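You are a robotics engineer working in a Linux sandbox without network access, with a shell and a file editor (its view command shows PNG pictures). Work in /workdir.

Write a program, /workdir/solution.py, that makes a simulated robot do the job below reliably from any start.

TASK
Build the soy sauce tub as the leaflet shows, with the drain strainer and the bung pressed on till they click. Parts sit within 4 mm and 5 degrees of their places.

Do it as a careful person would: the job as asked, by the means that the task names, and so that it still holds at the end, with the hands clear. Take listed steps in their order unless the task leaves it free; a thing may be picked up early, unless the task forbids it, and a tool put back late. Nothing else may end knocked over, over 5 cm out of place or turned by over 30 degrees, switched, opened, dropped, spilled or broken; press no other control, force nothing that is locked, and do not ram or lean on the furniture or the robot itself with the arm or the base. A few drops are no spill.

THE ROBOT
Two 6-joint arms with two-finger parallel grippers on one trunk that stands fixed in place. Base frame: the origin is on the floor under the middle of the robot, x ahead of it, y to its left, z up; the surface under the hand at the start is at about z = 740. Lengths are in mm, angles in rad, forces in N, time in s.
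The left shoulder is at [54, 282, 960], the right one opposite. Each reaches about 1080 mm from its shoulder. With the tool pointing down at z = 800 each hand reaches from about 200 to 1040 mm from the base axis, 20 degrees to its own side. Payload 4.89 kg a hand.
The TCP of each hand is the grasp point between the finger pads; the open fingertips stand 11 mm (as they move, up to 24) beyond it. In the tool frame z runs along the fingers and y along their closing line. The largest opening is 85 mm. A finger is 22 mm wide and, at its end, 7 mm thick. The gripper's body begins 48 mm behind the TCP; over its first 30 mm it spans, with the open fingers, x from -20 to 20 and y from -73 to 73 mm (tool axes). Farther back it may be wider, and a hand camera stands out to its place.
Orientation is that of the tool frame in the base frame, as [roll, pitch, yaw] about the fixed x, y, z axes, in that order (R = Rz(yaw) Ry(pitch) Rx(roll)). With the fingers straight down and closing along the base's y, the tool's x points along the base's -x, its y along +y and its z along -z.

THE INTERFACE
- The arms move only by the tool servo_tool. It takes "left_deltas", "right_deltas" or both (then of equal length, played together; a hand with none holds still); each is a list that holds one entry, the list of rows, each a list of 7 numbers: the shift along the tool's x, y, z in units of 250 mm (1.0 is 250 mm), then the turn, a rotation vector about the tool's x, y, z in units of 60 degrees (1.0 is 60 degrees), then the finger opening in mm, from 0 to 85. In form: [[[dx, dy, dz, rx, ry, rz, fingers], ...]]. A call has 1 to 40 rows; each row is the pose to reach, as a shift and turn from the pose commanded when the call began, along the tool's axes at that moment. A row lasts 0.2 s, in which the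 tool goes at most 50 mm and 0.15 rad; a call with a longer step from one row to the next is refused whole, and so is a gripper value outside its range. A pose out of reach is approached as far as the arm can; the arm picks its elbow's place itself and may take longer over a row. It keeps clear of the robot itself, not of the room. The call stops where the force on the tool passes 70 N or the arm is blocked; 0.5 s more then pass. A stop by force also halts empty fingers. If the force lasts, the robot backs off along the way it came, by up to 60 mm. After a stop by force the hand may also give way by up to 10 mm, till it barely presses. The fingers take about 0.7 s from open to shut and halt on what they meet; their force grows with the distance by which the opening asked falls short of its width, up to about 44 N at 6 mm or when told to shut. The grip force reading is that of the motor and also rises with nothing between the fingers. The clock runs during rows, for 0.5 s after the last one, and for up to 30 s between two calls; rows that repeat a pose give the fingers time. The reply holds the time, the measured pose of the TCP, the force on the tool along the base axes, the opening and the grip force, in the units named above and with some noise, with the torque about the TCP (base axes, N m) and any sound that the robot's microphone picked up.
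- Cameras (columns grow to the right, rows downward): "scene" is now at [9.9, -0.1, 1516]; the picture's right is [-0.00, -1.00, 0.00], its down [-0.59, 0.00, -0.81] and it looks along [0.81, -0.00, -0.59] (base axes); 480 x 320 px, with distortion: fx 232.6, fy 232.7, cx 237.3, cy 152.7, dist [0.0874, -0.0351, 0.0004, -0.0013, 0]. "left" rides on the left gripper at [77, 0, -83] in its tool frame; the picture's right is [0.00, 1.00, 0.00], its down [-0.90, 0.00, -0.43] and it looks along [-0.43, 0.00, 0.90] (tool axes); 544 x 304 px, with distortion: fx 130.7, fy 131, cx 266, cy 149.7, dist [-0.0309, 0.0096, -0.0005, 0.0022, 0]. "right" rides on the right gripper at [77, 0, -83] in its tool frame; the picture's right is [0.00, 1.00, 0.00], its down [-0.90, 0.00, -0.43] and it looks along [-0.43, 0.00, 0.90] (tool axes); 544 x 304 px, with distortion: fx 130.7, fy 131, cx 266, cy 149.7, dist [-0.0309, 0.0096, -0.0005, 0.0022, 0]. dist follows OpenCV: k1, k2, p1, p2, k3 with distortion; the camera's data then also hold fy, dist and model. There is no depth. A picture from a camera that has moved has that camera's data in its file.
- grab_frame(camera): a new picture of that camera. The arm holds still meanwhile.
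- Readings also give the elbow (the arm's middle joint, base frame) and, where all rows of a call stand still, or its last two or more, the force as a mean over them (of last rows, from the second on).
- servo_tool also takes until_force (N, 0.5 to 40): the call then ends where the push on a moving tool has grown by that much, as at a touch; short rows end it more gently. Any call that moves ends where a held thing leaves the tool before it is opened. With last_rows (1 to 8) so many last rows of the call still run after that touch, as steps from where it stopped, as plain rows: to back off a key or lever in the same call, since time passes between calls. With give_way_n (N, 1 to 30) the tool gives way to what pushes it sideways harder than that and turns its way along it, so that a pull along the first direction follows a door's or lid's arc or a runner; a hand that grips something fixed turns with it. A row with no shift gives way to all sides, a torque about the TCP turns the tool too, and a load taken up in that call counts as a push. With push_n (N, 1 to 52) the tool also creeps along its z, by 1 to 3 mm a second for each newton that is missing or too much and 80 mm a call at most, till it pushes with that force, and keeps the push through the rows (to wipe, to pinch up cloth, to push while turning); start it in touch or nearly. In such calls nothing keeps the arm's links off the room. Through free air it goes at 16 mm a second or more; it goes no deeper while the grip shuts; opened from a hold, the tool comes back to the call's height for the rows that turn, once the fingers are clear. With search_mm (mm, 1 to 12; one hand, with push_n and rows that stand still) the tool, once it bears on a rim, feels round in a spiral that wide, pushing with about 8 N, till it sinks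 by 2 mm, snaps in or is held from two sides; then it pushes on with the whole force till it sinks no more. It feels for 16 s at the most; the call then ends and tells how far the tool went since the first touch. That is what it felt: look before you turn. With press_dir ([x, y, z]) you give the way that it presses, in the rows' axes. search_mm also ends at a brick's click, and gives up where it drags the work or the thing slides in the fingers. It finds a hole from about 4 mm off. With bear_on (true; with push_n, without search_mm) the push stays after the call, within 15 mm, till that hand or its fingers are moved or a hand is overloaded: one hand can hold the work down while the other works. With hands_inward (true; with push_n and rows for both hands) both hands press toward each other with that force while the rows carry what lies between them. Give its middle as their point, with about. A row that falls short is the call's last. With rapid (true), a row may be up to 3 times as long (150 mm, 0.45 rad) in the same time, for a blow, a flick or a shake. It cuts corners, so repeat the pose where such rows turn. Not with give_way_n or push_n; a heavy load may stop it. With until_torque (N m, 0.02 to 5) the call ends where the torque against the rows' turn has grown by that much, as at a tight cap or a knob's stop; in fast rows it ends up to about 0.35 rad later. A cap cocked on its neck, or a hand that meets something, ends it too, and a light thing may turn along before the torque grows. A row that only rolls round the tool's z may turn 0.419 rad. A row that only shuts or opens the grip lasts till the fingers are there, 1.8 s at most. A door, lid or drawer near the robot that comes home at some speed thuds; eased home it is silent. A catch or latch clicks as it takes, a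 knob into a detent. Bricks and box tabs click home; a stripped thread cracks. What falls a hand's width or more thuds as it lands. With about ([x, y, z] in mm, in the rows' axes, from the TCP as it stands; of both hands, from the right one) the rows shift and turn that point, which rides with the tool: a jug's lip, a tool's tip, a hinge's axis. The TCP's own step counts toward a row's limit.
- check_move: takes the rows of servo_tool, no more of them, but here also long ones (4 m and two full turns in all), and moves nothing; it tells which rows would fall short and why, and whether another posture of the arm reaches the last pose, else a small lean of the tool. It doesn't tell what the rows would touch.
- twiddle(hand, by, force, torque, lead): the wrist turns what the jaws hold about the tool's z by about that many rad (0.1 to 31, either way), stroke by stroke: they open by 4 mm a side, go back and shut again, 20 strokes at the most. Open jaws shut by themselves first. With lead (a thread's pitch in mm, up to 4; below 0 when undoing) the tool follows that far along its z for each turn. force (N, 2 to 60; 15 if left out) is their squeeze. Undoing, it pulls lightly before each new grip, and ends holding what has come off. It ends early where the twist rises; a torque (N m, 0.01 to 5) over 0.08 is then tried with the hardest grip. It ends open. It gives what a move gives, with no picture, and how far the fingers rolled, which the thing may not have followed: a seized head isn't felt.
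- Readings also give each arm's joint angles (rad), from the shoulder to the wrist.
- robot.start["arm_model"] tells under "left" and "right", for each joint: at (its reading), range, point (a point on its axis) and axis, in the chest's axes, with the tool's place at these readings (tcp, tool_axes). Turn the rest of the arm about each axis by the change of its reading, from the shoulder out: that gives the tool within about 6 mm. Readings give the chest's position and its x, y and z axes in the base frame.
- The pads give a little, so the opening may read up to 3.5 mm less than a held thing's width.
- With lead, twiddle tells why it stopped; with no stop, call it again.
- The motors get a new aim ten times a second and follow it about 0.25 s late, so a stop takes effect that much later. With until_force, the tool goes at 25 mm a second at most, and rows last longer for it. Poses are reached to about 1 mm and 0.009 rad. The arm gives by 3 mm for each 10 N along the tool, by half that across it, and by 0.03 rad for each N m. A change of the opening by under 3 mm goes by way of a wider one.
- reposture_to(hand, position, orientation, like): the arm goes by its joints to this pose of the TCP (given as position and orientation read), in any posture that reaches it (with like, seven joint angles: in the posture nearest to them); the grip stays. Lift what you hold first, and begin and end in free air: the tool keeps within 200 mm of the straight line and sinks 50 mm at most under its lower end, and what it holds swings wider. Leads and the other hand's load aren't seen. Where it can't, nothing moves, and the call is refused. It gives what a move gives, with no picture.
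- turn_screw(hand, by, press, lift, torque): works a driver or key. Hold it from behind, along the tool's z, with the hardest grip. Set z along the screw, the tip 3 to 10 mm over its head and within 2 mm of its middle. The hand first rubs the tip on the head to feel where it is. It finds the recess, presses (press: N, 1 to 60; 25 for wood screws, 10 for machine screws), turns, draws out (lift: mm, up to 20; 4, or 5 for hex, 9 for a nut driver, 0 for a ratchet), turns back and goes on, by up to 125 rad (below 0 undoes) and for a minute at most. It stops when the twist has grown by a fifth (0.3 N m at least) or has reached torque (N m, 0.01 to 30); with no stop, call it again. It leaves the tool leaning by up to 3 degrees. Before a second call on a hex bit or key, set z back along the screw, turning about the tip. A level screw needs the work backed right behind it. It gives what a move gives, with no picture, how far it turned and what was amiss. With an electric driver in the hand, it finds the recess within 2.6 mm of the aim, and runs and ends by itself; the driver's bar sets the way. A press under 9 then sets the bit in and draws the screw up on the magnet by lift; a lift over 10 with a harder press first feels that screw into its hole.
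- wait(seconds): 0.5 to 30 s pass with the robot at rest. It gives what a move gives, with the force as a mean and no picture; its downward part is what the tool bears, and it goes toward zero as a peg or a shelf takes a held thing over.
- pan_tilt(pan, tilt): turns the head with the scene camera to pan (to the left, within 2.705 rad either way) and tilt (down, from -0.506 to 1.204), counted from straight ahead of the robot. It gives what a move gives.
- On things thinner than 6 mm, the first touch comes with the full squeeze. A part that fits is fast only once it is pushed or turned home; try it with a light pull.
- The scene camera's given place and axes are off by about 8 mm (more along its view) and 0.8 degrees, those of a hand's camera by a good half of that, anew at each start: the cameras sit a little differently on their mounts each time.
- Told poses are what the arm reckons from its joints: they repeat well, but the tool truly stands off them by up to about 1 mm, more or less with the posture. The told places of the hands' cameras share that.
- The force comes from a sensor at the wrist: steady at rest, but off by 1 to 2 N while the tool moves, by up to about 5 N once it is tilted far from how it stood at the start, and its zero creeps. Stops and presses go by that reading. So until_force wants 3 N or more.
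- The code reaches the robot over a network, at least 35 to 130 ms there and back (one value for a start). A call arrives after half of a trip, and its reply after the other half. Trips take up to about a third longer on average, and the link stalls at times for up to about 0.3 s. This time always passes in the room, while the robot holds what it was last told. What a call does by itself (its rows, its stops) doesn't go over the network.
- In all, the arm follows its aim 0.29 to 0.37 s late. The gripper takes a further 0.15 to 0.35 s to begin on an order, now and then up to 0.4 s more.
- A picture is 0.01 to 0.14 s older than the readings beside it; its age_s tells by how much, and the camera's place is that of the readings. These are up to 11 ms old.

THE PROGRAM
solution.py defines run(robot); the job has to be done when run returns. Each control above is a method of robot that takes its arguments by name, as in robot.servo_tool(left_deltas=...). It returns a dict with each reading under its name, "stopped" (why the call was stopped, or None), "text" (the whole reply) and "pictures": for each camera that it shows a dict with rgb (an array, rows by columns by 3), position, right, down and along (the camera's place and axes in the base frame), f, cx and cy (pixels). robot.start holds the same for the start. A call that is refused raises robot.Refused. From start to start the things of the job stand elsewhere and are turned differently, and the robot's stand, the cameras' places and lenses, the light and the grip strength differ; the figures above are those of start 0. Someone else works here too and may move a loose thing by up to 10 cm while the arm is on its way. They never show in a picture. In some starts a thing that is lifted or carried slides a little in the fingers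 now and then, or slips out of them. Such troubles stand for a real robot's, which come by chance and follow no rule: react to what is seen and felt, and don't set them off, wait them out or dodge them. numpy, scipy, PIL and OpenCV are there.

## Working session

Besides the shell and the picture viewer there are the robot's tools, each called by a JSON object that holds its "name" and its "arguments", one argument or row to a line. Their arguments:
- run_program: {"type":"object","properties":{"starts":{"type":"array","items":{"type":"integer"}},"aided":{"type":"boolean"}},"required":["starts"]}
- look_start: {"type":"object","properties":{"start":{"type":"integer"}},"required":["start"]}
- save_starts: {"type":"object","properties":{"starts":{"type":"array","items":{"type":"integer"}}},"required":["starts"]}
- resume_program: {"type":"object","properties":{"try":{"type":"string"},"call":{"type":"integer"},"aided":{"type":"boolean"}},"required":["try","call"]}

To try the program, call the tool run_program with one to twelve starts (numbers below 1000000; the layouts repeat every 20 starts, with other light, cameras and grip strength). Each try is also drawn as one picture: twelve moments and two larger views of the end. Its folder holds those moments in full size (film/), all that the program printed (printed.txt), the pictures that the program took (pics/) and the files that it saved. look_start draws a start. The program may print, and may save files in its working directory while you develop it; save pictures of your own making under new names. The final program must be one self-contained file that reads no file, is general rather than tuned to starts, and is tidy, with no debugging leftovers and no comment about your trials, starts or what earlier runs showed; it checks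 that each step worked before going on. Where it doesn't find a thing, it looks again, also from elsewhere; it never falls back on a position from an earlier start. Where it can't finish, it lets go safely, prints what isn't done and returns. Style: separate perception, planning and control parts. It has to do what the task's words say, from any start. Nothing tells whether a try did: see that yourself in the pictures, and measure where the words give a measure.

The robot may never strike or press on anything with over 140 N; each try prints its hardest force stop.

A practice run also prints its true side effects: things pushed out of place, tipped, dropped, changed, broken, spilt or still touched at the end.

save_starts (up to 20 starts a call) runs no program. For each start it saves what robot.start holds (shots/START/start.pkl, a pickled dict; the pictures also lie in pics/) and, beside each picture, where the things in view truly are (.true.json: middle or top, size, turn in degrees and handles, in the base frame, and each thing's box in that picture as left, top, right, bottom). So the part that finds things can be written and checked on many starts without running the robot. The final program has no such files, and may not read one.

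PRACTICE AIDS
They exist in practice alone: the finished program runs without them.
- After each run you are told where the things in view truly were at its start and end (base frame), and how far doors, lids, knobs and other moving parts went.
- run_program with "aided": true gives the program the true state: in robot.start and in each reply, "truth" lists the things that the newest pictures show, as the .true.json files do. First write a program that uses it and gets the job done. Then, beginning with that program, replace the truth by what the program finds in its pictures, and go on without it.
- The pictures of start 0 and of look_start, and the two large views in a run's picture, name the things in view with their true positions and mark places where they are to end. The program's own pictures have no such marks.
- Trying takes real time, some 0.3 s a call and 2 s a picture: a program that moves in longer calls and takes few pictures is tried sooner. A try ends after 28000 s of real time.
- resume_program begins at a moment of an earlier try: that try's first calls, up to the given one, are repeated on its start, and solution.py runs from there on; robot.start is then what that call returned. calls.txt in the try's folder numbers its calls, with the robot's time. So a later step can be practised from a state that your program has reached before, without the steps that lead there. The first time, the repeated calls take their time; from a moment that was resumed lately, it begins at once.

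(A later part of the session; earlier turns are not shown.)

```bash
cd /workdir; cat src/d_plan.py src/e_arm.py
```

```text
# ======================================================================================================
# Planning
# ======================================================================================================

class Stuck(Exception):
    """The job cannot go on."""


class Reach:
    """What one arm can reach, from the lengths of its links."""

    WRIST, HEEL, OFFSET, MOST_STRETCH, MOST_ROLL = 242.0, 100.0, 134.0, 806.0, 166.0

    def __init__(self, side):
        self.sign = 1 if side == "left" else -1
        self.root = np.array([60.0, 420.0 * self.sign, 960.0])

    def _wrist(self, positions, pointing):
        """The wrist's middle, the normal of the arm's plane and the axis of the wrist's middle joint."""
        wrist = positions - self.WRIST * pointing
        x, y, _ = (wrist - self.root).T
        swing = np.arctan2(y, x) + self.sign * np.arcsin(self.OFFSET / np.maximum(np.hypot(x, y), self.OFFSET))
        across = np.stack([-np.sin(swing), np.cos(swing), 0 * swing], -1)
        return wrist, across, unit(np.cross(pointing, across))

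    def posture(self, poses):
        """For each pose: the arm's stretch, the last joint's roll, and points in the wrist and forearm."""
        pointing = poses[:, :3, 2]
        wrist, across, axis = self._wrist(poses[:, :3, 3], pointing)
        heel = wrist - self.HEEL * axis
        forearm = heel + self.sign * self.OFFSET * across
        stretch = np.linalg.norm(forearm - self.root, axis=1)
        stretch[(np.abs(np.sum(pointing * across, 1)) > 0.93) | (stretch < 250)] = np.inf
        roll = np.degrees(np.arctan2(np.sum(poses[:, :3, 1] * axis, 1), -np.sum(poses[:, :3, 0] * axis, 1)))
        return stretch, roll, np.stack([wrist, heel, forearm, 0.8 * forearm + 0.2 * self.root], 1)

    def strain(self, poses):
        """A cost that grows toward the limits of the arm and is infinite beyond them."""
        stretch, roll, _ = self.posture(poses)
        cost = np.maximum(np.minimum(stretch, 1e4) - 760, 0) / 3 + np.maximum(np.abs(roll) - 140, 0) / 3
        return np.where((stretch < self.MOST_STRETCH) & (np.abs(roll) < self.MOST_ROLL), cost, np.inf)

    def eased(self, pose, most=12):
        """The pose, leant about the fingertips toward the shoulder by as little as brings it within reach."""
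        tips = apply(pose, (0, 0, 20))
        axis = unit(np.cross(tips - self.root, (0, 0, 1)))
        leant = np.array([shift(*tips) @ turn(*angle * axis) @ shift(*-tips) @ pose for angle in range(most + 1)])
        return leant[np.argmax(self.posture(leant)[0] < self.MOST_STRETCH - 1)]

    def poses(self, positions, pointing, roll):
        """Tool poses from where the TCP is, where the fingers point and the last joint's roll."""
        axis, roll = self._wrist(positions, pointing)[2], np.radians(roll)[:, None]
        x = -np.cos(roll) * axis - np.sin(roll) * np.cross(pointing, axis)
        poses = np.tile(np.eye(4), (len(x), 1, 1))
        poses[:, :3] = np.stack([x, np.cross(pointing, x), pointing, positions], -1)
        return poses

    def between(self, start, end, shares):
        """Poses on the straight way from start to end, with the last joint kept within its range."""
        shares = np.asarray(shares, float)
        first, last = self.posture(np.array([start, end]))[1]
        return self.poses(start[:3, 3] + np.outer(shares, end[:3, 3] - start[:3, 3]),
                          unit(start[:3, 2] + np.outer(shares, end[:3, 2] - start[:3, 2])),
                          first + shares * (last - first))

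    def extent(self, start, end):
        """The length of that way, and the angle by which the tool turns on it."""
        poses = self.between(start, end, np.linspace(0, 1, 9))
        turns = Rotation.from_matrix(poses[:-1, :3, :3].transpose(0, 2, 1) @ poses[1:, :3, :3]).magnitude()
        return np.linalg.norm(end[:3, 3] - start[:3, 3]), 8 * np.degrees(turns.max())

    def leg(self, start, end, step):
        """That way as rows that start and end gently."""
        length, angle = self.extent(start, end)
        rows = max(length / step, angle / 8.2)
        speeds = np.ones(1) if rows < 0.5 else np.r_[0.5, np.ones(int(np.ceil(rows)) - 1), 0.5]
        return self.between(start, end, np.cumsum(speeds) / speeds.sum())


class Room:
    """How high everything on the table stands, in cells of 1 mm."""

    CORNER, SIZE, LEAFLET = np.array([400.0, -700.0]), (800, 1400), 975.0

    def __init__(self, things, floor=TABLE):
        """things are (shape, pose); behind them all the leaflet leans back."""
        self.heights, self.grown = np.full(self.SIZE, floor, np.float32), {}
        solids = [apply(pose, np.vstack([block.low, block.high])) for shape, pose in things for block in shape.blocks]
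        for corners in sorted(solids, key=lambda corners: corners[:, 2].max()):
            outline = cv2.convexHull(np.round(16 * (corners[:, :2] - self.CORNER)[:, ::-1]).astype(np.int32))
            cv2.fillConvexPoly(self.heights, outline, max(floor, corners[:, 2].max()), shift=4)
        slope = TABLE + 1.73 * (np.arange(self.SIZE[0]) + self.CORNER[0] - self.LEAFLET)
        self.heights = np.maximum(self.heights, np.minimum(slope, 1010)[:, None].astype(np.float32))

    def spare(self, points, margin):
        """How high the points are above whatever stands within the margin of them; a margin below 0 shrinks it."""
        if margin not in self.grown:
            kernel = cv2.getStructuringElement(cv2.MORPH_ELLIPSE if margin < 8 else cv2.MORPH_RECT,
                                               (2 * abs(margin) + 1,) * 2)
            self.grown[margin] = (cv2.dilate if margin >= 0 else cv2.erode)(self.heights, kernel)
        cells = np.clip((points[..., :2] - self.CORNER + 0.5).astype(int), 0, np.array(self.SIZE) - 1)
        return points[..., 2] - self.grown[margin][cells[..., 0], cells[..., 1]]

    def bears(self, skin):
        """Whether a part with this skin would rest on something: it neither floats nor sinks in."""
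        return self.spare(skin, 3).min() < 3.5 and np.mean(self.spare(skin, -3) < -3.5) < 0.02

    def allows(self, reach, poses, skin, margin, above=None):
        """Whether the arm reaches all these poses, with the skin that far from everything."""
        poses = np.reshape(poses, (-1, 4, 4))
        if np.isinf(reach.strain(poses)).any() or self.spare(reach.posture(poses)[2], 55).min() < 68:
            return False
        points = skin @ poses[:, :3, :3].transpose(0, 2, 1) + poses[:, None, :3, 3]
        return self.spare(points, margin).min() >= (margin if above is None else above)


def plan_route(reach, room, start, goal, skin):
    """Stations of a free way from start to goal: straight up, across and straight down. None if there is none."""
    def stations(pose, margin):
        lifted = [pose] + [reach.eased(raised(pose, height), height // 10) for height in (15, 30, 50, 75, 105, 140, 180)]
        return [pose for pose in lifted if room.allows(reach, pose, skin, margin)]

    def is_free(first, second, margin):
        length, angle = reach.extent(first, second)
        shares = np.linspace(0, 1, 3 + int((length + 2.5 * angle) / 12))
        return all(room.allows(reach, reach.between(first, second, part), skin, margin)
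                   for part in (shares[::4], shares))

    def length(way):
        return np.linalg.norm(np.diff([pose[:3, 3] for pose in way], axis=0), axis=1).sum()

    for margin in (12, 6):
        ways = []
        for first, last in itertools.product(stations(start, margin), stations(goal, margin)):
            ways.append([start, first, last, goal])
            middle = reach.between(first, last, [0.5])[0]
            for back, up in ((0, 60), (90, 20), (180, 60)):
                ways.append([start, first, shift(-back, 0, up) @ middle, last, goal])
        ways.sort(key=lambda way: length(way) + 60 * len(way))
        for way in ways[:12] + ways[12::len(ways) // 30 + 1]:
            if all(is_free(*pair, margin) for pair in zip(way[1:-2], way[2:-1])):
                return [pose for before, pose in zip(way, way[1:]) if not np.allclose(before, pose)]
    return None


def plan_look(reach, room, skin, point, distance, roll=0.0, lean=0, origin=CAMERA):
    """A free pose with the point that far ahead of the origin, a place on the hand; None if there is none.

    The hand leans back toward its shoulder by `lean`, or by as much more as it needs to get there.
    """
    outward = unit((point - reach.root) * [1, 1, 0])
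    for more, farther in itertools.product(range(0, 45, 5), (0, 20, 45, 80)):
        angle = np.radians(lean + more)
        pointing = np.sin(angle) * outward - [0, 0, np.cos(angle)]
        pose = reach.poses((point - (distance + farther) * pointing)[None], pointing[None], [roll])[0]
        pose = pose @ shift(*-origin[:3])
        if room.allows(reach, pose, skin, 12) and reach.strain(pose[None])[0] < 12:
            return pose
    return None


class Step:
    """One part's way into the tub.

    It ends at `place`, in the tub's frame. The hand brings it to the entry, which lies `aside` from the mouth
    of its seat, then to the mouth, and pushes it in by `depth` along `way` with up to `force`; all are in the
    part's frame. A hoop is let go `slide` above its place.
    """

    def __init__(self, name, kind, place, depth, forces, way=(0, 0, -1), aside=(0, 0, 6), slide=0.0, clicks=False,
                 neighbours=(), on=None, beyond=8.0, feel=5, slack=3.2):
        self.neighbours, self.on, self.beyond, self.feel, self.slack = neighbours, on, beyond, feel, slack
        self.name, self.kind, self.place, self.depth, self.forces = name, kind, place, depth, forces
        self.way, self.aside, self.slide, self.clicks = np.array(way, float), np.array(aside, float), slide, clicks

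    def stations(self, tub):
        """The part's pose where it is let go, and the shifts from there to the mouth and to the entry."""
        target = raised(tub @ self.place, self.slide)
        mouth = -(self.depth + 3) * self.way
        return target, shift(*target[:3, :3] @ mouth), shift(*target[:3, :3] @ (mouth + self.aside))


def stave_steps(angles):
    """Each stave comes in from the side where no neighbour stands yet, the last one from outside."""
    steps, taken = [], set()
    for angle in angles:
        left, right = (angle + 30) % 360 in taken, (angle - 30) % 360 in taken
        aside = (30, 0, 6) if left and right else (4, 18 * (right - left), 6)
        steps.append(Step(f"stave {len(steps) + 1}", STAVE, slot_pose(angle), 14, (10, 16), aside=aside,
                          neighbours=[1] * left + [-1] * right))
        taken.add(angle % 360)
    return steps


LEAFLET = [
    Step("drain strainer", STRAINER, shift(z=DRUM_TOP), 9, (9, 15), clicks=True),
    Step("drip dish", DISH, shift(DISH_PLACE, 0, BOARD_TOP + 2), 4, (4, 7), slack=2.6),
    Step("spigot", SPIGOT, shift(-DRUM_RADIUS, 0, SPIGOT_HEIGHT), 30, (3,), way=(1, 0, 0), aside=(-8, 0, 0), beyond=1.5,
         feel=3, slack=5.5),
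    Step("spigot key", KEY, shift(-20, 0, 9), 16, (5, 8), on=SPIGOT, feel=3),
    *stave_steps((0, -30, -60, -90, 30, 60, 90, 120, 150, 240, 210, 180)),
    Step("broad hoop", BROAD_HOOP, shift(z=DRUM_TOP), 14, (4,), slide=STAVE_TOP - 14, beyond=0, feel=0),
    Step("narrow hoop", NARROW_HOOP, shift(z=DRUM_TOP + STAVE_STEP), 7, (4,), slide=STAVE_TOP - STAVE_STEP - 7, beyond=0,
         feel=0),
    Step("lid", LID, shift(z=DRUM_TOP + STAVE_TOP), 7, (5, 8)),
    Step("bung", BUNG, shift(z=8), 14, (9, 15), clicks=True, on=LID),
]


class Carry:
    """A plan for one part: which arm takes it with which grip (tool is in the part's frame), and by how much
    the part is turned on its place, as its symmetry allows."""

    def __init__(self, arm, thing, grip, tool, spin):
        self.arm, self.thing, self.grip, self.tool, self.spin = arm, thing, grip, tool, spin

    def skin(self):
        return np.vstack([hand_skin(self.grip.width), apply(inverse(self.tool), self.thing.kind.skin)])

    def hover(self):
        """The pose from which the part is looked at, with the fingertips just above it."""
        pick = self.thing.pose @ self.tool
        lowest = apply(pick, hand_skin(self.grip.opening))[:, 2].min()
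        return self.arm.reach.eased(raised(pick, apply(self.thing.pose, self.thing.kind.skin)[:, 2].max() + 14 - lowest))


def carry_options(arm, thing, target, entry):
    """The ways in which the arm might carry the thing, judged by reach alone, as (cost, carry)."""
    kind, strain = thing.kind, arm.reach.strain
    spins = np.array([turn(z=angle) for angle in range(0, 360, kind.symmetry or 15)])
    for grip in kind.grips:
        tools = grip.tools
        picks, places = thing.pose @ tools, (target @ spins[:, None] @ tools).reshape(-1, 4, 4)
        costs = strain(picks) + strain(shift(z=45) @ picks) + np.degrees(np.arccos(np.clip(-tools[:, 2, 2], -1, 1))) / 2
        costs += np.maximum(65 - np.linalg.norm((tools @ CAMERA)[:, :2] - grip.middle, axis=1), 0) / 3
        costs += 0.1 * max(0, -arm.reach.sign * thing.pose[1, 3])
        rolls = [arm.reach.posture(poses)[1] for poses in (arm.aim[None], picks, places)]
        costs = np.tile(costs + np.abs(rolls[1] - rolls[0]) / 40, len(spins))
        costs += np.abs(np.tile(rolls[1], len(spins)) - rolls[2]) / 40
        costs += strain(places) + strain(entry @ places)
        for index in np.argsort(costs)[:min(1200 // len(kind.grips), np.isfinite(costs).sum())]:
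            yield costs[index], Carry(arm, thing, grip, tools[index % len(tools)], spins[index // len(tools)])


def burdens(arms, tub, things, later_steps):
    """For each of several like things: the least that the later steps cost with the others, if it is used now."""
    def least_cost(thing, step):
        target, _, entry = step.stations(tub)
        return min(next((cost for cost, carry in carry_options(arm, thing, target, entry)
                         if all(-side * carry.tool[1, 2] < 0.2 for side in step.neighbours)), 300) for arm in arms)

    costs = np.array([[least_cost(thing, step) for step in later_steps] for thing in things])
    others = [np.delete(costs, index, 0) for index in range(len(things))]
    return [table[linear_sum_assignment(table)].sum() for table in others]


def plan_carry(arms, bench, things, target, mouth, entry, later_steps=()):
    """The easiest carry of one of the things to the target, with the hand clear of everything on the way."""
    trials, room_without = [], functools.lru_cache(3)(bench.room)
    for thing, burden in zip(things, burdens(arms, bench.tub, things, later_steps)):
        for cost, carry in itertools.chain(*(carry_options(arm, thing, target, entry) for arm in arms)):
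            trials += [(cost + penalty + burden, margin, carry) for margin, penalty in ((5, 0), (2, 8), (1, 20))]
    room, refused = bench.room(), set()
    at_target = room_without(things[0]) if len(things) == 1 else room
    for _, margin, carry in sorted(trials, key=lambda trial: trial[0]):
        reach, grip, place = carry.arm.reach, carry.grip, target @ carry.spin @ carry.tool
        way_in = [place, mouth @ place, blend(mouth @ place, entry @ place, 0.5), entry @ place]
        if (carry not in refused and at_target.allows(reach, place, hand_skin(grip.release), margin, 1)
                and at_target.allows(reach, way_in, hand_skin(grip.width), margin, 1)):
            pick, around = carry.thing.pose @ carry.tool, room_without(carry.thing)
            if all(around.allows(reach, pick, hand_skin(gap), margin, 1) for gap in (grip.opening, grip.width)):
                if (plan_route(reach, around, pick, entry @ place, carry.skin())
                        and plan_route(reach, room, carry.arm.aim, carry.hover(), hand_skin(grip.opening))):
                    return carry
                refused.add(carry)
                if len(refused) > 25:
                    break
    return None


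# ======================================================================================================
# Control
# ======================================================================================================

class Arm:
    """One arm: the pose it was last told to take (aim), and what it reads."""

    def __init__(self, robot, side, sounds):
        self.robot, self.side, self.sounds = robot, side, sounds
        self.camera = Camera()
        self.read(robot.start)
        self.aim, self.reach = self.pose, Reach(side)
        self.opening = float(np.clip(self.gap, 0, 85))

    def listen(self, reply):
        for heard in re.findall(r"heard: (.*)", reply["text"]):
            self.sounds += re.findall(r"\w+", heard)
            note("heard", heard)
        return reply

    def read(self, reply):
        self.reply = self.listen(reply)
        self.pose = shift(*reply[self.side + "_position"])
        self.pose[:3, :3] = Rotation.from_euler("xyz", reply[self.side + "_orientation"]).as_matrix()
        self.force = np.array(reply[self.side + "_force"])
        self.gap = reply[self.side + "_finger_gap"]

    def rows(self, poses):
        steps = [difference(self.aim, pose) for pose in poses]
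        return [[*(step[:3] / 250).tolist(), *(step[3:] / 60).tolist(), float(self.opening)] for step in steps]

    def send(self, poses, **options):
        """Plays one row for each pose; tells whether the call ran to its end."""
        self.read(self.robot.servo_tool(**{self.side + "_deltas": [self.rows(poses)]}, **options))
        finished = self.reply["stopped"] is None
        note_stop(self)
        travel = np.linalg.norm(difference(self.aim, poses[-1]))
        resting = len(poses) > 1 and poses[-1] is poses[-2]
        if not finished or "push_n" in options:
            self.aim = self.pose
        else:
            self.aim = blend(poses[-1], self.pose, min(1.0, travel / 40) if resting else 0.0)
        return finished

    def follow(self, poses, **options):
        """Plays any number of rows, in as few calls as the interface allows."""
        poses = list(poses)
        while poses:
            count = 1
            while count < min(len(poses), 40) and np.linalg.norm(difference(self.aim, poses[count])[3:]) < 160:
                count += 1
            if not self.send(poses[:count], **options):
                return False
            poses = poses[count:]
        return True

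    def move(self, *goals, step=48.0, rest=0, **options):
        """Goes straight from goal to goal, by at most `step` mm a row."""
        poses = [self.aim]
        for goal in goals:
            poses += list(self.reach.leg(poses[-1], goal, step))
        return self.follow(poses[1:] + poses[-1:] * rest, **options)

    def set_fingers(self, opening):
        self.opening = opening
        self.send([self.aim] * 2)

    def look(self):
        self.seen = self.listen(self.robot.grab_frame(camera=self.side))
        picture = self.seen["pictures"][self.side]
        keep_view(self, picture)
        return View(picture, self.pose, self.gap, self.camera)
```

```bash
cd /workdir; cat src/f_job.py src/y_dbg.py src/z_run.py; cat dev.py sim.py; cat /tmp/t.py
```

```text
# ======================================================================================================
# The job
# ======================================================================================================

class Lost(Exception):
    """The part at hand is not where it was thought to be."""


class Job:
    KIT = ((LID, 1), (BROAD_HOOP, 1), (NARROW_HOOP, 1), (DISH, 1), (BUNG, 1), (SPIGOT, 1), (STRAINER, 1), (KEY, 1),
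           (STAVE, 12))
    VIEWS = {"right": ((700, -350), (870, -350), (740, -40)), "left": ((700, 300), (870, 330), (870, 150), (700, 130))}
    MORE_VIEWS = ((620, -200), (780, -480), (920, -200), (620, 0), (780, 240), (620, 420), (920, 440), (940, 60))

    def __init__(self, robot):
        self.sounds, self.bench = [], Bench()
        self.arms = [Arm(robot, side, self.sounds) for side in ("right", "left")]
        self.parked = set()

    # Getting about ------------------------------------------------------------------------------------

    def travel(self, arm, goal, room, skin=None, rest=1):
        """Takes the arm to the goal on a free way, more slowly with a load; tells whether it got there."""
        step = 48 if skin is None else 32
        skin = hand_skin(round(arm.opening)) if skin is None else skin
        way = plan_route(arm.reach, room, arm.aim, goal, skin)
        if way is None:
            raise Stuck(f"the {arm.side} arm finds no free way")
        self.parked.discard(arm)
        return arm.move(*way, step=step, rest=rest) and np.linalg.norm(difference(goal, arm.pose)) < 5

    def park(self, arm, room):
        if arm not in self.parked:
            self.travel(arm, shift(500, 480 * arm.reach.sign, 1020) @ turn(y=180), room, rest=0)
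            self.parked.add(arm)

    def make_way(self, arm, room):
        for other in self.arms:
            if other is not arm:
                self.park(other, room)

    def look_at(self, arm, room, point, distance=250, **how):
        """A picture of the point, in a list; the list is empty where the arm can't get a view of it."""
        pose = plan_look(arm.reach, room, hand_skin(85), np.array(point, float), distance, **how)
        if pose is None:
            return []
        self.make_way(arm, room)
        arm.opening = 85
        self.travel(arm, pose, room)
        return [arm.look()]

    def arm_near(self, point):
        return self.arms[int(point[1] > 0)]

    # Finding things -----------------------------------------------------------------------------------

    def survey(self):
        """Finds the tub, calibrates both cameras on it and finds the parts."""
        high, views = Room([], TRAY + 130), []
        for arm in self.arms:
            for point in self.VIEWS[arm.side]:
                views += self.look_at(arm, high, (*point, TRAY))
            if self.bench.tub is None:
                self.locate_tub(views[-1:], high)
            views += self.calibrate(arm, high)
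        for point in self.MORE_VIEWS:
            for kind, count in self.KIT:
                if len(self.bench.loose(kind)) < count:
                    self.bench.find(kind, count - len(self.bench.loose(kind)), views, [raised(kind.laid_out, TRAY)])
            if len(self.bench.things) == sum(count for _, count in self.KIT):
                return self.bench.align_rack()
            views += self.look_at(self.arm_near(point), high, (*point, TRAY))

    def locate_tub(self, views, room):
        for point in ((760, -120), (760, 80), (900, -120), (900, 80), None):
            fit = self.bench.find_tub(views)
            note("tub found", fit.support, fit.pose[:2, 3], heading(fit.pose))
            if fit.support >= Bench.SURE:
                return self.bench.set_tub(fit.pose)
            if point:
                views = self.look_at(self.arm_near(point), room, (*point, TRAY)) or views
        raise Stuck("the tub bottom is nowhere to be seen")

    def calibrate(self, arm, room):
        for _ in range(3):
            views = []
            for roll, lean in ((0, 40), (-80, 15), (0, 15), (80, 15)):
                views += self.look_at(arm, room, apply(self.bench.tub, (0, 0, DRUM_TOP)), 90, roll=roll, lean=lean,
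                                      origin=np.zeros(3))
            fit = calibrate(views, self.bench.tub)
            note("calibrated", fit.support, arm.camera.mount_error, fit.pose[:3, 3], heading(fit.pose))
            front = face_front(views, fit.pose)
            if fit.support > 0.8 and front.support > 0.6:
                self.bench.set_tub(front.pose)
                return views
            arm.camera = Camera()
            self.locate_tub(self.look_at(arm, room, self.bench.tub[:3, 3]), room)
        raise Stuck(f"the {arm.side} camera can't be calibrated on the tub bottom")

    def find_again(self, kind, near):
        """Looks for a part round the point where it was last known, then over the whole table."""
        room, views = Room(self.bench.solids(), TRAY + 40), []
        rests = [raised(kind.laid_out, level) for level in (TRAY, TABLE)]
        x, y = near[:2]
        rounds = [[(x - 50, y - 45), (x + 20, y + 45)], [(x - 110, y + 70), (x + 70, y - 70)],
                  self.VIEWS["left"], self.VIEWS["right"], self.MORE_VIEWS[:4], self.MORE_VIEWS[4:]]
        for points in rounds:
            for point in points:
                arm = self.arm_near(near if points in rounds[:2] else point)
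                views += self.look_at(arm, room, (*point, TRAY), 270)
            if self.bench.find(kind, 1, views, rests):
                return
        raise Stuck(f"a {kind.name} is nowhere to be seen")

    # Handling one part --------------------------------------------------------------------------------

    def pick(self, carry):
        arm, thing, grip = carry.arm, carry.thing, carry.grip
        room = self.bench.room()
        self.make_way(arm, room)
        arm.opening = grip.opening
        self.travel(arm, carry.hover(), room)
        fit = examine(thing.kind, thing.pose, [arm.look()], self.bench.solids(thing), (2, 2, 0.3, 0, 0, 2 * (thing.kind is not STAVE)))
        note("before pick", fit.support, difference(thing.pose, fit.pose))
        if fit.support < 0.4:
            raise Lost
        thing.pose = fit.pose
        pick = thing.pose @ carry.tool
        if not arm.move(raised(pick, carry.hover()[2, 3] - pick[2, 3] - 12), pick, step=10, rest=1, until_force=8):
            raise Lost
        arm.set_fingers(0)
        note("gripped", arm.gap, arm.pose[:3, 3] - pick[:3, 3], arm.force)
        if abs(arm.gap - grip.width) > min(3.0, 0.6 * grip.width):
            arm.set_fingers(grip.opening)
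            raise Lost
        carry.tool = carry.tool @ nudge(difference(pick, arm.pose) * (1, 0, 1, 0, 1, 0))
        before = arm.force
        note("  torque", np.array(arm.reply[arm.side + "_wrist_torque"]) * 100)
        free = arm.move(raised(arm.aim, 19), step=5, rest=1, until_force=4)
        note("lifted", free, arm.pose[2, 3] - pick[2, 3], arm.force, np.array(arm.reply[arm.side + "_wrist_torque"]) * 100)
        self.check_hold(carry)
        if not free:
            arm.move(raised(arm.aim, pick[2, 3] - arm.pose[2, 3]), step=5, rest=1, until_force=8)
            arm.set_fingers(grip.opening)
            raise Lost

    def check_hold(self, carry):
        if carry.arm.gap < 0.4 * carry.grip.width:
            carry.thing.pose = carry.arm.pose @ inverse(carry.tool)
            note("DROPPED", carry.thing.pose[:3, 3], carry.arm.reply["text"][-300:])
            raise Lost

    def bring(self, carry, step):
        """Carries the part to its entry, and measures there where the tub is and how the part sits in the hand."""
        arm, thing = carry.arm, carry.thing
        target, _, entry = step.stations(self.bench.base(step))
        arrived = self.travel(arm, entry @ target @ carry.spin @ carry.tool, self.bench.room(thing), carry.skin())
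        self.check_hold(carry)
        if not arrived:
            raise Stuck(f"the {arm.side} arm was stopped on its way to the tub")
        self.measure(carry)

    def measure(self, carry):
        arm, thing = carry.arm, carry.thing
        view, expected = arm.look(), arm.pose @ inverse(carry.tool)
        fit = examine_held(thing.kind, expected, view, self.bench.solids(thing))
        slid = np.linalg.norm(difference(expected, fit.pose)[:3]) > 4.5
        thing.pose = fit.pose if fit.support > 0.5 and (slid or thing.kind not in (STRAINER, KEY)) else expected
        carry.tool = inverse(thing.pose) @ arm.pose
        if not self.bench.check_tub(view):
            note("TUB MOVED?")

    def push(self, carry, step, place, way):
        """Pushes till the part goes no farther; gives how far it is short of its place."""
        arm = carry.arm
        short = (place[:3, 3] - arm.pose[:3, 3]) @ way
        for count, force in enumerate(step.forces + step.forces[-1:]):
            arm.move(shift(*way * (short + step.beyond)) @ arm.aim, step=4, rest=1, until_force=force)
            self.check_hold(carry)
            before, short = short, (place[:3, 3] - arm.pose[:3, 3]) @ way
            note("push", force, short, arm.pose[:3, 3] - place[:3, 3], arm.force)
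            if short < 0.7 or count + 1 >= len(step.forces) and (before - short < 0.4 or short > step.depth - 2):
                break
        return short

    def seat(self, carry, step):
        """Pushes the part into its seat, feeling round where it meets the rim; tells whether it is in."""
        arm = carry.arm
        for count in range(4):
            target, mouth, _ = step.stations(self.bench.base(step))
            way, place = target[:3, :3] @ step.way, target @ carry.spin @ carry.tool
            arm.move(mouth @ place, step=8, rest=1, until_force=6)
            note("mouth", count, arm.pose[:3, 3] - (mouth @ place)[:3, 3], arm.force)
            short = self.push(carry, step, place, way)
            if short > step.slack and step.feel:
                arm.send([arm.aim] * 2, push_n=step.feel, search_mm=4, press_dir=(way @ arm.aim[:3, :3]).tolist())
                note("SEARCH", arm.pose[:3, 3] - place[:3, 3], arm.force, extra(arm))
                short = self.push(carry, step, place, way)
            if short <= step.slack:
                return True
            arm.move(shift(*way * (short - step.depth - 9)) @ arm.aim, step=8, rest=1)
            self.measure(carry)
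        return False

    def let_go(self, carry):
        arm, thing = carry.arm, carry.thing
        thing.pose = arm.pose @ inverse(carry.tool)
        arm.set_fingers(carry.grip.release)
        arm.move(carry.hover(), step=15, rest=1)

    def build_in(self, step):
        """Does one step of the leaflet."""
        for _ in range(5):
            if not self.bench.loose(step.kind):
                self.find_again(step.kind, self.bench.tub[:3, 3])
            carry = plan_carry(self.arms, self.bench, self.bench.loose(step.kind), *step.stations(self.bench.base(step)),
                               [later for later in LEAFLET[LEAFLET.index(step) + 1:] if later.kind is step.kind])
            if carry is None:
                raise Stuck(f"no hand can bring the {step.kind.name} to its place")
            thing = carry.thing
            note("==", step.name, carry.arm.side, thing.pose[:2, 3], 180 - tilt(carry.tool), carry.arm.reply["time_s"])
            try:
                self.pick(carry)
                self.bring(carry, step)
                if not self.seat(carry, step):
                    raise Stuck(f"the {step.name} won't go in")
                self.let_go(carry)
                thing.pose, thing.built_in = self.bench.base(step) @ step.place @ carry.spin, True
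                view = carry.arm.look()
                self.bench.check_tub(view)
                spread = (2, 0.5, 0.5, 1, 1, 1) if thing.kind is SPIGOT else (1, 1, 1, 1, 1, 1)
                fit = fit_shape(thing.kind.shape, [view], thing.pose, spread, screens=self.bench.solids(thing))
                note("after", fit.support, difference(thing.pose, fit.pose))
                note_truth(carry.arm, thing, self.bench.tub)
                if thing.kind is SPIGOT and fit.support > 0.5:
                    thing.pose = thing.pose @ shift(*difference(thing.pose, fit.pose)[:2])
                return
            except Lost:
                self.bench.things.remove(thing)
                drop_views(self, carry)
                self.find_again(thing.kind, thing.pose[:3, 3])
        raise Stuck(f"the {step.name} can't be got hold of")

    def run(self):
        to_do = list(LEAFLET)
        try:
            if not restore(self, to_do):
                self.survey()
            while to_do:
                checkpoint(self, to_do)
                self.build_in(to_do[0])
                to_do.pop(0)
            for arm in self.arms:
                self.park(arm, self.bench.room())
            print("The tub is built.")
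        except Stuck as trouble:
            print(f"Stopped: {trouble}. Not done: {', '.join(step.name for step in to_do)}.")


import os, pickle
np.set_printoptions(precision=1, suppress=True, linewidth=170)
VIEW_COUNT = itertools.count()
CALLS = [0]


def note(*items):
    with open("log.txt", "a") as file:
        print(*["%.2f" % item if isinstance(item, (float, np.floating)) else item for item in items], file=file)


def extra(arm):
    return " | ".join(line for line in arm.reply["text"].split("\n") if not line.startswith(
        ("left_", "right_", "time_s", "chest", "head", "truth", "left j", "right j")))[:400]


def note_stop(arm):
    stop = arm.reply["stopped"]
    if stop and "as much as was asked" not in stop:
        note("STOP", stop, arm.force)


def keep_view(arm, picture):
    number = next(VIEW_COUNT)
    note("  view", number, arm.reply["time_s"])
    picture = dict(picture, truth=arm.seen.get("truth"))
    pickle.dump(dict(picture, tool=arm.pose, gap=arm.gap, side=arm.side, camera=vars(arm.camera)), open(f"v{number}.pkl", "wb"))


def note_truth(arm, thing, tub):
    truth = arm.seen.get("truth")
    if truth:
        things = truth["things"] if isinstance(truth, dict) else truth
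        middle = apply(thing.pose, (thing.kind.skin.min(0) + thing.kind.skin.max(0)) / 2)
        near = min(things, key=lambda t: np.linalg.norm(t["centre"] - middle))
        base = [t for t in things if t["name"] == "tub bottom"]
        note("  truth", near["name"], (near["centre"] - middle) @ thing.pose[:3, :3], near["yaw"] + 90 - heading(thing.pose), near.get("size"),
             "tub", base and base[0]["centre"] - apply(tub, (-36, 0, 40)))


class Counting:
    def __init__(self, robot):
        self._robot = robot

    def __getattr__(self, name):
        value = getattr(self._robot, name)
        if name in ("start", "Refused"):
            return value

        def call(*a, **k):
            CALLS[0] += 1
            return value(*a, **k)
        return call


def checkpoint(job, to_do):
    note("checkpoint", len(LEAFLET) - len(to_do), "call", CALLS[0])
    state = dict(done=len(LEAFLET) - len(to_do), tub=job.bench.tub, calls=CALLS[0],
                 things=[(t.kind.name, {k: v for k, v in vars(t).items() if k != "kind"}) for t in job.bench.things],
                 arms=[(a.aim, a.opening, vars(a.camera), a in job.parked) for a in job.arms])
    pickle.dump(state, open(f"cp{state['done']}.pkl", "wb"))


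def restore(job, to_do):
    if job.arms[0].robot.start["time_s"] < 1:
        return False
    state = pickle.load(open(open("/workdir/resume.txt").read().strip(), "rb"))
    kinds = {step.kind.name: step.kind for step in LEAFLET}
    job.bench.tub, CALLS[0] = state["tub"], state["calls"]
    for name, rest in state["things"]:
        job.bench.things.append(Thing(kinds[name], None))
        vars(job.bench.things[-1]).update(rest)
    for arm, (aim, opening, camera, parked) in zip(job.arms, state["arms"]):
        arm.aim, arm.opening = aim, opening
        vars(arm.camera).update(camera)
        if parked:
            job.parked.add(arm)
    del to_do[:state["done"]]
    return True


def drop_views(job, carry):
    if carry.arm.gap > 5 or carry.thing.kind is not STAVE:
        return
    x, y = carry.thing.pose[:2, 3]
    room = Room(job.bench.solids(), TRAY + 130)
    note("dropviews")
    for dx, dy in ((0, 0), (-90, -60), (-90, 70), (40, 70), (40, -70)):
        job.look_at(carry.arm, room, (x + dx, y + dy, TRAY), 230)
    note("  truth", [(t["name"], t["centre"], t["tilt"], t["yaw"]) for t in (lambda t: t["things"] if isinstance(t, dict) else t or [])(carry.arm.seen.get("truth")) if t["tilt"] > 3])
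    raise Stuck("dropped")


def run(robot):
    Job(Counting(robot)).run()
import pickle,glob,sys,os
from PIL import Image
from mont import mont
for f in sorted(glob.glob('/workdir/src/[a-y]_*.py')): exec(compile(open(f).read(),f,'exec'))
np.set_printoptions(precision=2,suppress=True,linewidth=170)
MOUNT=np.eye(4); MOUNT[:3,:3]=Rotation.from_matrix(np.array([[0,1,0],[-.903,0,-.4297],[-.4297,0,.903]]).T).as_matrix(); MOUNT[:3,3]=77,0,-83
H2={'right':np.array([1.057, -3.512, 3.21, 0.57*.573, -0.018*.573, -0.492*.573]),'left':np.array([3.736, 2.914, 5.36, 0.144*.573, -0.248*.573, -0.478*.573])}
def cam(m):
    c=Camera(); c.mount_error=m; return c
def V2(n,run='runs/006_start2'):
    p=pickle.load(open(f'{run}/{n}.pkl','rb'))
    side=p.get('side') or ('left' if n.split('_')[0] in('lid','bung','dish','stave') else 'right')
    v=View(p,np.eye(4),p.get('gap',85),cam(H2[side])); v.tool=v.told@inverse(MOUNT); return v
def overlay(view,items,s=5,size=None,name='',reach=1.5,cen=None,gamma=.7,screens=()):
    E=[(Edges(view,sh,po,reach,screens),po) for sh,po in items]
    uv=np.concatenate([view.project(apply(po,e.points)) for e,po in E])
    if not len(uv): uv=np.concatenate([view.project(apply(po,sh.points)) for sh,po in items])
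    c=(uv.min(0)+uv.max(0))/2 if cen is None else view.project(np.array(cen,float))
    if s is None: s=min(np.array(size)/(np.ptp(uv,axis=0)+14))
    size=size or (400,400)
    M=np.array([[-s,0,s*c[0]+size[0]/2],[0,-s,s*c[1]+size[1]/2]])
    im=cv2.warpAffine(view.rgb,M,size,flags=cv2.INTER_CUBIC)
    im=np.ascontiguousarray((255*np.clip(im,0,1)**gamma).astype(np.uint8))
    for e,po in E:
        if not len(e.points): continue
        m=e.misses(inverse(view.pose)@po)
        for q,ok in zip(view.project(apply(po,e.points))@M[:,:2].T+M[:,2],(np.abs(m)<.7)&(e.strength>.05)):
            cv2.circle(im,(int(q[0]*16),int(q[1]*16)),14,(0,255,255) if ok else (255,0,255),-1,cv2.LINE_AA,4)
    cv2.putText(im,name,(3,12),0,.45,(255,0,0),1)
    return im
def show(ims,cols=4,out='v/a.png'): mont(ims,out=out,cols=cols,crop=None,s=1,rot=False)
def fitdims(make,views,x0,spread,reaches=(2.5,2,1.5,1.5,1.2)):
    """make(x)->(shape,pose); linearised by re-matching nearest points"""
    x=np.array(x0,float); spread=np.array(spread,float)
    for reach in reaches:
        sh,po=make(x); E=[Edges(v,sh,po,reach) for v in views]; W=apply(po,sh.points)
        D=[]
        for k in range(len(x)):
            s2,p2=make(x+1e-4*np.eye(len(x))[k]); W2=apply(p2,s2.points)
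            from scipy.spatial import cKDTree
            d,j=cKDTree(W2).query(W); D.append((W2[j]-W)/1e-4*(d<1e-2)[:,None])
        D=np.array(D); xl=x.copy()
        def res(y):
            Wy=W+np.tensordot(y-xl,D,1)
            return np.concatenate([np.sum((e.view.project(Wy[e.index])-e.found)*e.across,1) for e in E])
        x,cov=solve(res,x,spread,np.concatenate([e.weight for e in E]),.5*reach,np.array(x0,float))
    return x,np.sqrt(np.diag(cov))
import json,time
def startviews(st):
    d=pickle.load(open(f'shots/{st}/start.pkl','rb')); out=[]
    for s in ('left','right'):
        v=View(d['pictures'][s],np.eye(4),85,Camera()); v.tool=v.told@inverse(MOUNT); out.append(v)
    return out
def truetub(st):
    t=json.load(open(f'shots/{st%20}/pics/000_scene.true.json'))['things'][0]
    return upright(*t['centre'][:2],740,t['yaw']+90)@shift(36)
def loadview(f,m):
    p=pickle.load(open(f,'rb')); return View(p,p['tool'],p['gap'],m)
def survey(st):
    r=f'runs/011_start{st}'; S=[];C=[]; tubs=[]
    for side in ('right','left'):
        m=Camera(); c=[loadview(f,m) for f in sorted(glob.glob(f'{r}/{side}_c*.pkl'))]; tubs.append(calibrate(c,truetub(st)).pose)
        C+=c; S+=[loadview(f,m) for f in sorted(glob.glob(f'{r}/{side}_s*.pkl'))]
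    return S,C,tubs
def RV(run,n):
    p=pickle.load(open(f'/workdir/runs/{run}/v{n}.pkl','rb')); c=Camera(); c.__dict__.update(p['camera']); return View(p,p['tool'],p['gap'],c)
def raw(view,cen,s=4,size=(400,400),name='',gamma=.7):
    c=view.project(np.array(cen,float)); M=np.array([[-s,0,s*c[0]+size[0]/2],[0,-s,s*c[1]+size[1]/2]])
    im=np.ascontiguousarray((255*np.clip(cv2.warpAffine(view.rgb,M,size,flags=cv2.INTER_CUBIC),0,1)**gamma).astype(np.uint8)); cv2.putText(im,name,(3,12),0,.45,(255,0,0),1); return im
note=lambda *a:None
def fitdims(make,views,x0,spread,reaches=(3,2.5,2,1.5,1.5,1.2),poses=None):
    """make(x)->(shape,pose); poses: optional per-view frame"""
    from scipy.spatial import cKDTree
    x0=np.array(x0,float); x=x0.copy(); spread=np.array(spread,float); poses=poses or [np.eye(4)]*len(views)
    for reach in reaches:
        sh,po=make(x); E=[Edges(v,sh,P@po,reach) for v,P in zip(views,poses)]; W=apply(po,sh.points); D=[]
        for k in range(len(x)):
            s2,p2=make(x+1e-4*np.eye(len(x))[k]); W2=apply(p2,s2.points)
            d,j=cKDTree(W2).query(W); D.append((W2[j]-W)/1e-4*(d<1e-2)[:,None])
        D=np.array(D); xl=x.copy()
        def res(y):
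            Wy=W+np.tensordot(y+x0-xl,D,1)
            return np.concatenate([np.sum((e.view.project(apply(P,Wy[e.index]))-e.found)*e.across,1) for e,P in zip(E,poses)])
        x=x0+solve(res,x-x0,spread,np.concatenate([e.weight for e in E]),.5*reach)
    return x,np.mean(np.abs(res(x-x0))<.5)
def calviews(run):
    out=[];P=[]
    for ns in ((3,4,5,6),(11,12,13,14)):
        c=Camera(); V=[RV(run,n) for n in ns]
        for v in V: v.camera=c
        f=calibrate(V,truetub(int(run.split('start')[1]))); out+=V; P+=[f.pose]*4
    return out,P
KINDS={s.kind.name:s.kind for s in LEAFLET}
def loadcp_old(run,k):
    st=pickle.load(open(f'/workdir/runs/{run}/cp{k}.pkl','rb')); b=Bench(); b.tub=st['tub']
    for n,r in st['things']:
        b.things.append(Thing(KINDS[n],None)); vars(b.things[-1]).update(r)
    class A: pass
    arms=[]
    for side,(aim,op,cam,pk) in zip(('right','left'),st['arms']):
        a=A(); a.side=side; a.aim=aim; a.opening=op; a.reach=Reach(side); a.camera=Camera(); vars(a.camera).update(cam); arms.append(a)
    return b,arms
def truth(run,n):
    t=pickle.load(open(f'/workdir/runs/{run}/v{n}.pkl','rb'))['truth']; return t['things'] if isinstance(t,dict) else t
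def surveyed(run,nv=15):
    V=[RV(run,n) for n in range(nv)]
    for v in V[:7]: v.camera=V[7].camera if 0 else RV(run,[n for n in range(15,40) if pickle.load(open(f'/workdir/runs/{run}/v{n}.pkl','rb'))['side']=='right'][0]).camera
    cl=RV(run,[n for n in range(15,50) if pickle.load(open(f'/workdir/runs/{run}/v{n}.pkl','rb'))['side']=='left'][0]).camera
    for v in V[7:]: v.camera=cl
    b=Bench(); b.things.append(Thing(TUB,pickle.load(open(f'/workdir/runs/{run}/cp0.pkl','rb'))['tub'])); return b,V
"""planning check with a kinematic robot and true positions"""
import os,sys,time,json; sys.path.insert(0,'/workdir'); from fake import Fake
exec(open('/workdir/solution.py').read()); exec(open('/workdir/x/lib.py').read()); os.makedirs('/tmp/f',exist_ok=True)
LOG=[]
note=lambda *a:LOG.append(a); keep_view=checkpoint=note_truth=lambda *a:None; fit_shape=lambda s,v,p,*a,**k:Fit(p,1)
examine=lambda k,p,*a:Fit(p,1); examine_held=examine; Bench.check_tub=lambda *a:True; Arm.look=lambda s:None
_pc=plan_carry
def plan_carry(*a):
    global CUR,SLOW; t=time.time(); CUR=_pc(*a); SLOW=max(SLOW,time.time()-t); return CUR
_sf=Arm.set_fingers
def sf(s,o): _sf(s,o); s.gap=max(o,CUR.grip.width)
Arm.set_fingers=sf; Job.check_hold=lambda *a:None
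_seat=Job.seat
def seat(s,c,st):
    r=_seat(s,c,st); c.arm.move(st.stations(s.bench.tub)[0]@c.spin@c.tool); return r
Job.seat=seat
for st in map(int,sys.argv[1:]):
    t=json.load(open(f'/workdir/shots/{st}/pics/000_scene.true.json'))['things'][0]
    tub,T=oracle(upright(*t['centre'][:2],740,t['yaw']+90)@shift(36))
    def survey(s): s.bench.tub,s.bench.things=tub,T
    Job.survey=survey; r=Fake(st); LOG.clear(); SLOW=0; t0=time.process_time(); run(r)
    print(st,tub[:2,3],t['yaw']+90,'sim %.0f cpu %.0f slowest %.1f'%(r.t,time.process_time()-t0,SLOW),' '.join('%s%.0f'%(l[2][0],l[4])+('(%d%d)'%(l[3][0]>860,round((l[3][1]-115)/48)) if 'stave' in l[1] else '') for l in LOG if l[0]=='=='))
exec(open('/workdir/dev.py').read())
LOG=[]; note=lambda *a:LOG.append(a)
for st in (1,3,6,7,8,9,10,11):
    t=time.time(); b,V=surveyed(f'018_start{st}'); LOG.clear(); out=[]
    for k,area in ((STAVE_TRAY,(700,900,120,400)),(HOOP_TRAY,(700,900,-500,-200))):
        f=b.find_tray(k,V,area); b.things.append(Thing(k,f.pose)); out+=['%s %s %.1f'%(np.round([x[0] for x in LOG[-1][1]],2),f.pose[:3,3].round(1),heading(f.pose))]
    b.stock_rack(V); R=np.array([np.r_[l[1],l[2][:3]] for l in LOG if l[0]=='rack'])
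    print(st,*out,'\n   rack min sup %.2f'%R[:,0].min(),'mean',R[:,1:].mean(0),'max',np.abs(R[:,1:]).max(0),end=' ')
    for k in (LID,BROAD_HOOP,NARROW_HOOP,DISH,BUNG,SPIGOT,STRAINER,KEY):
        f=b.find(k,V); print(k.name[:3],'%.2f'%f.support,f.pose is not None and f.pose[:2,3].round().astype(int),end=' ')
        if f.pose is not None: b.things.append(Thing(k,f.pose))
    print('%.0fs'%(time.time()-t))
    if st==1:
        P=apply(b.the(HOOP_TRAY).pose,at_height(circle(30)+(83,62),10)); print('pine',[np.median(log_colour(v.colour(P)),0)-v.camera.drum_colour for v in V[:2]])
```

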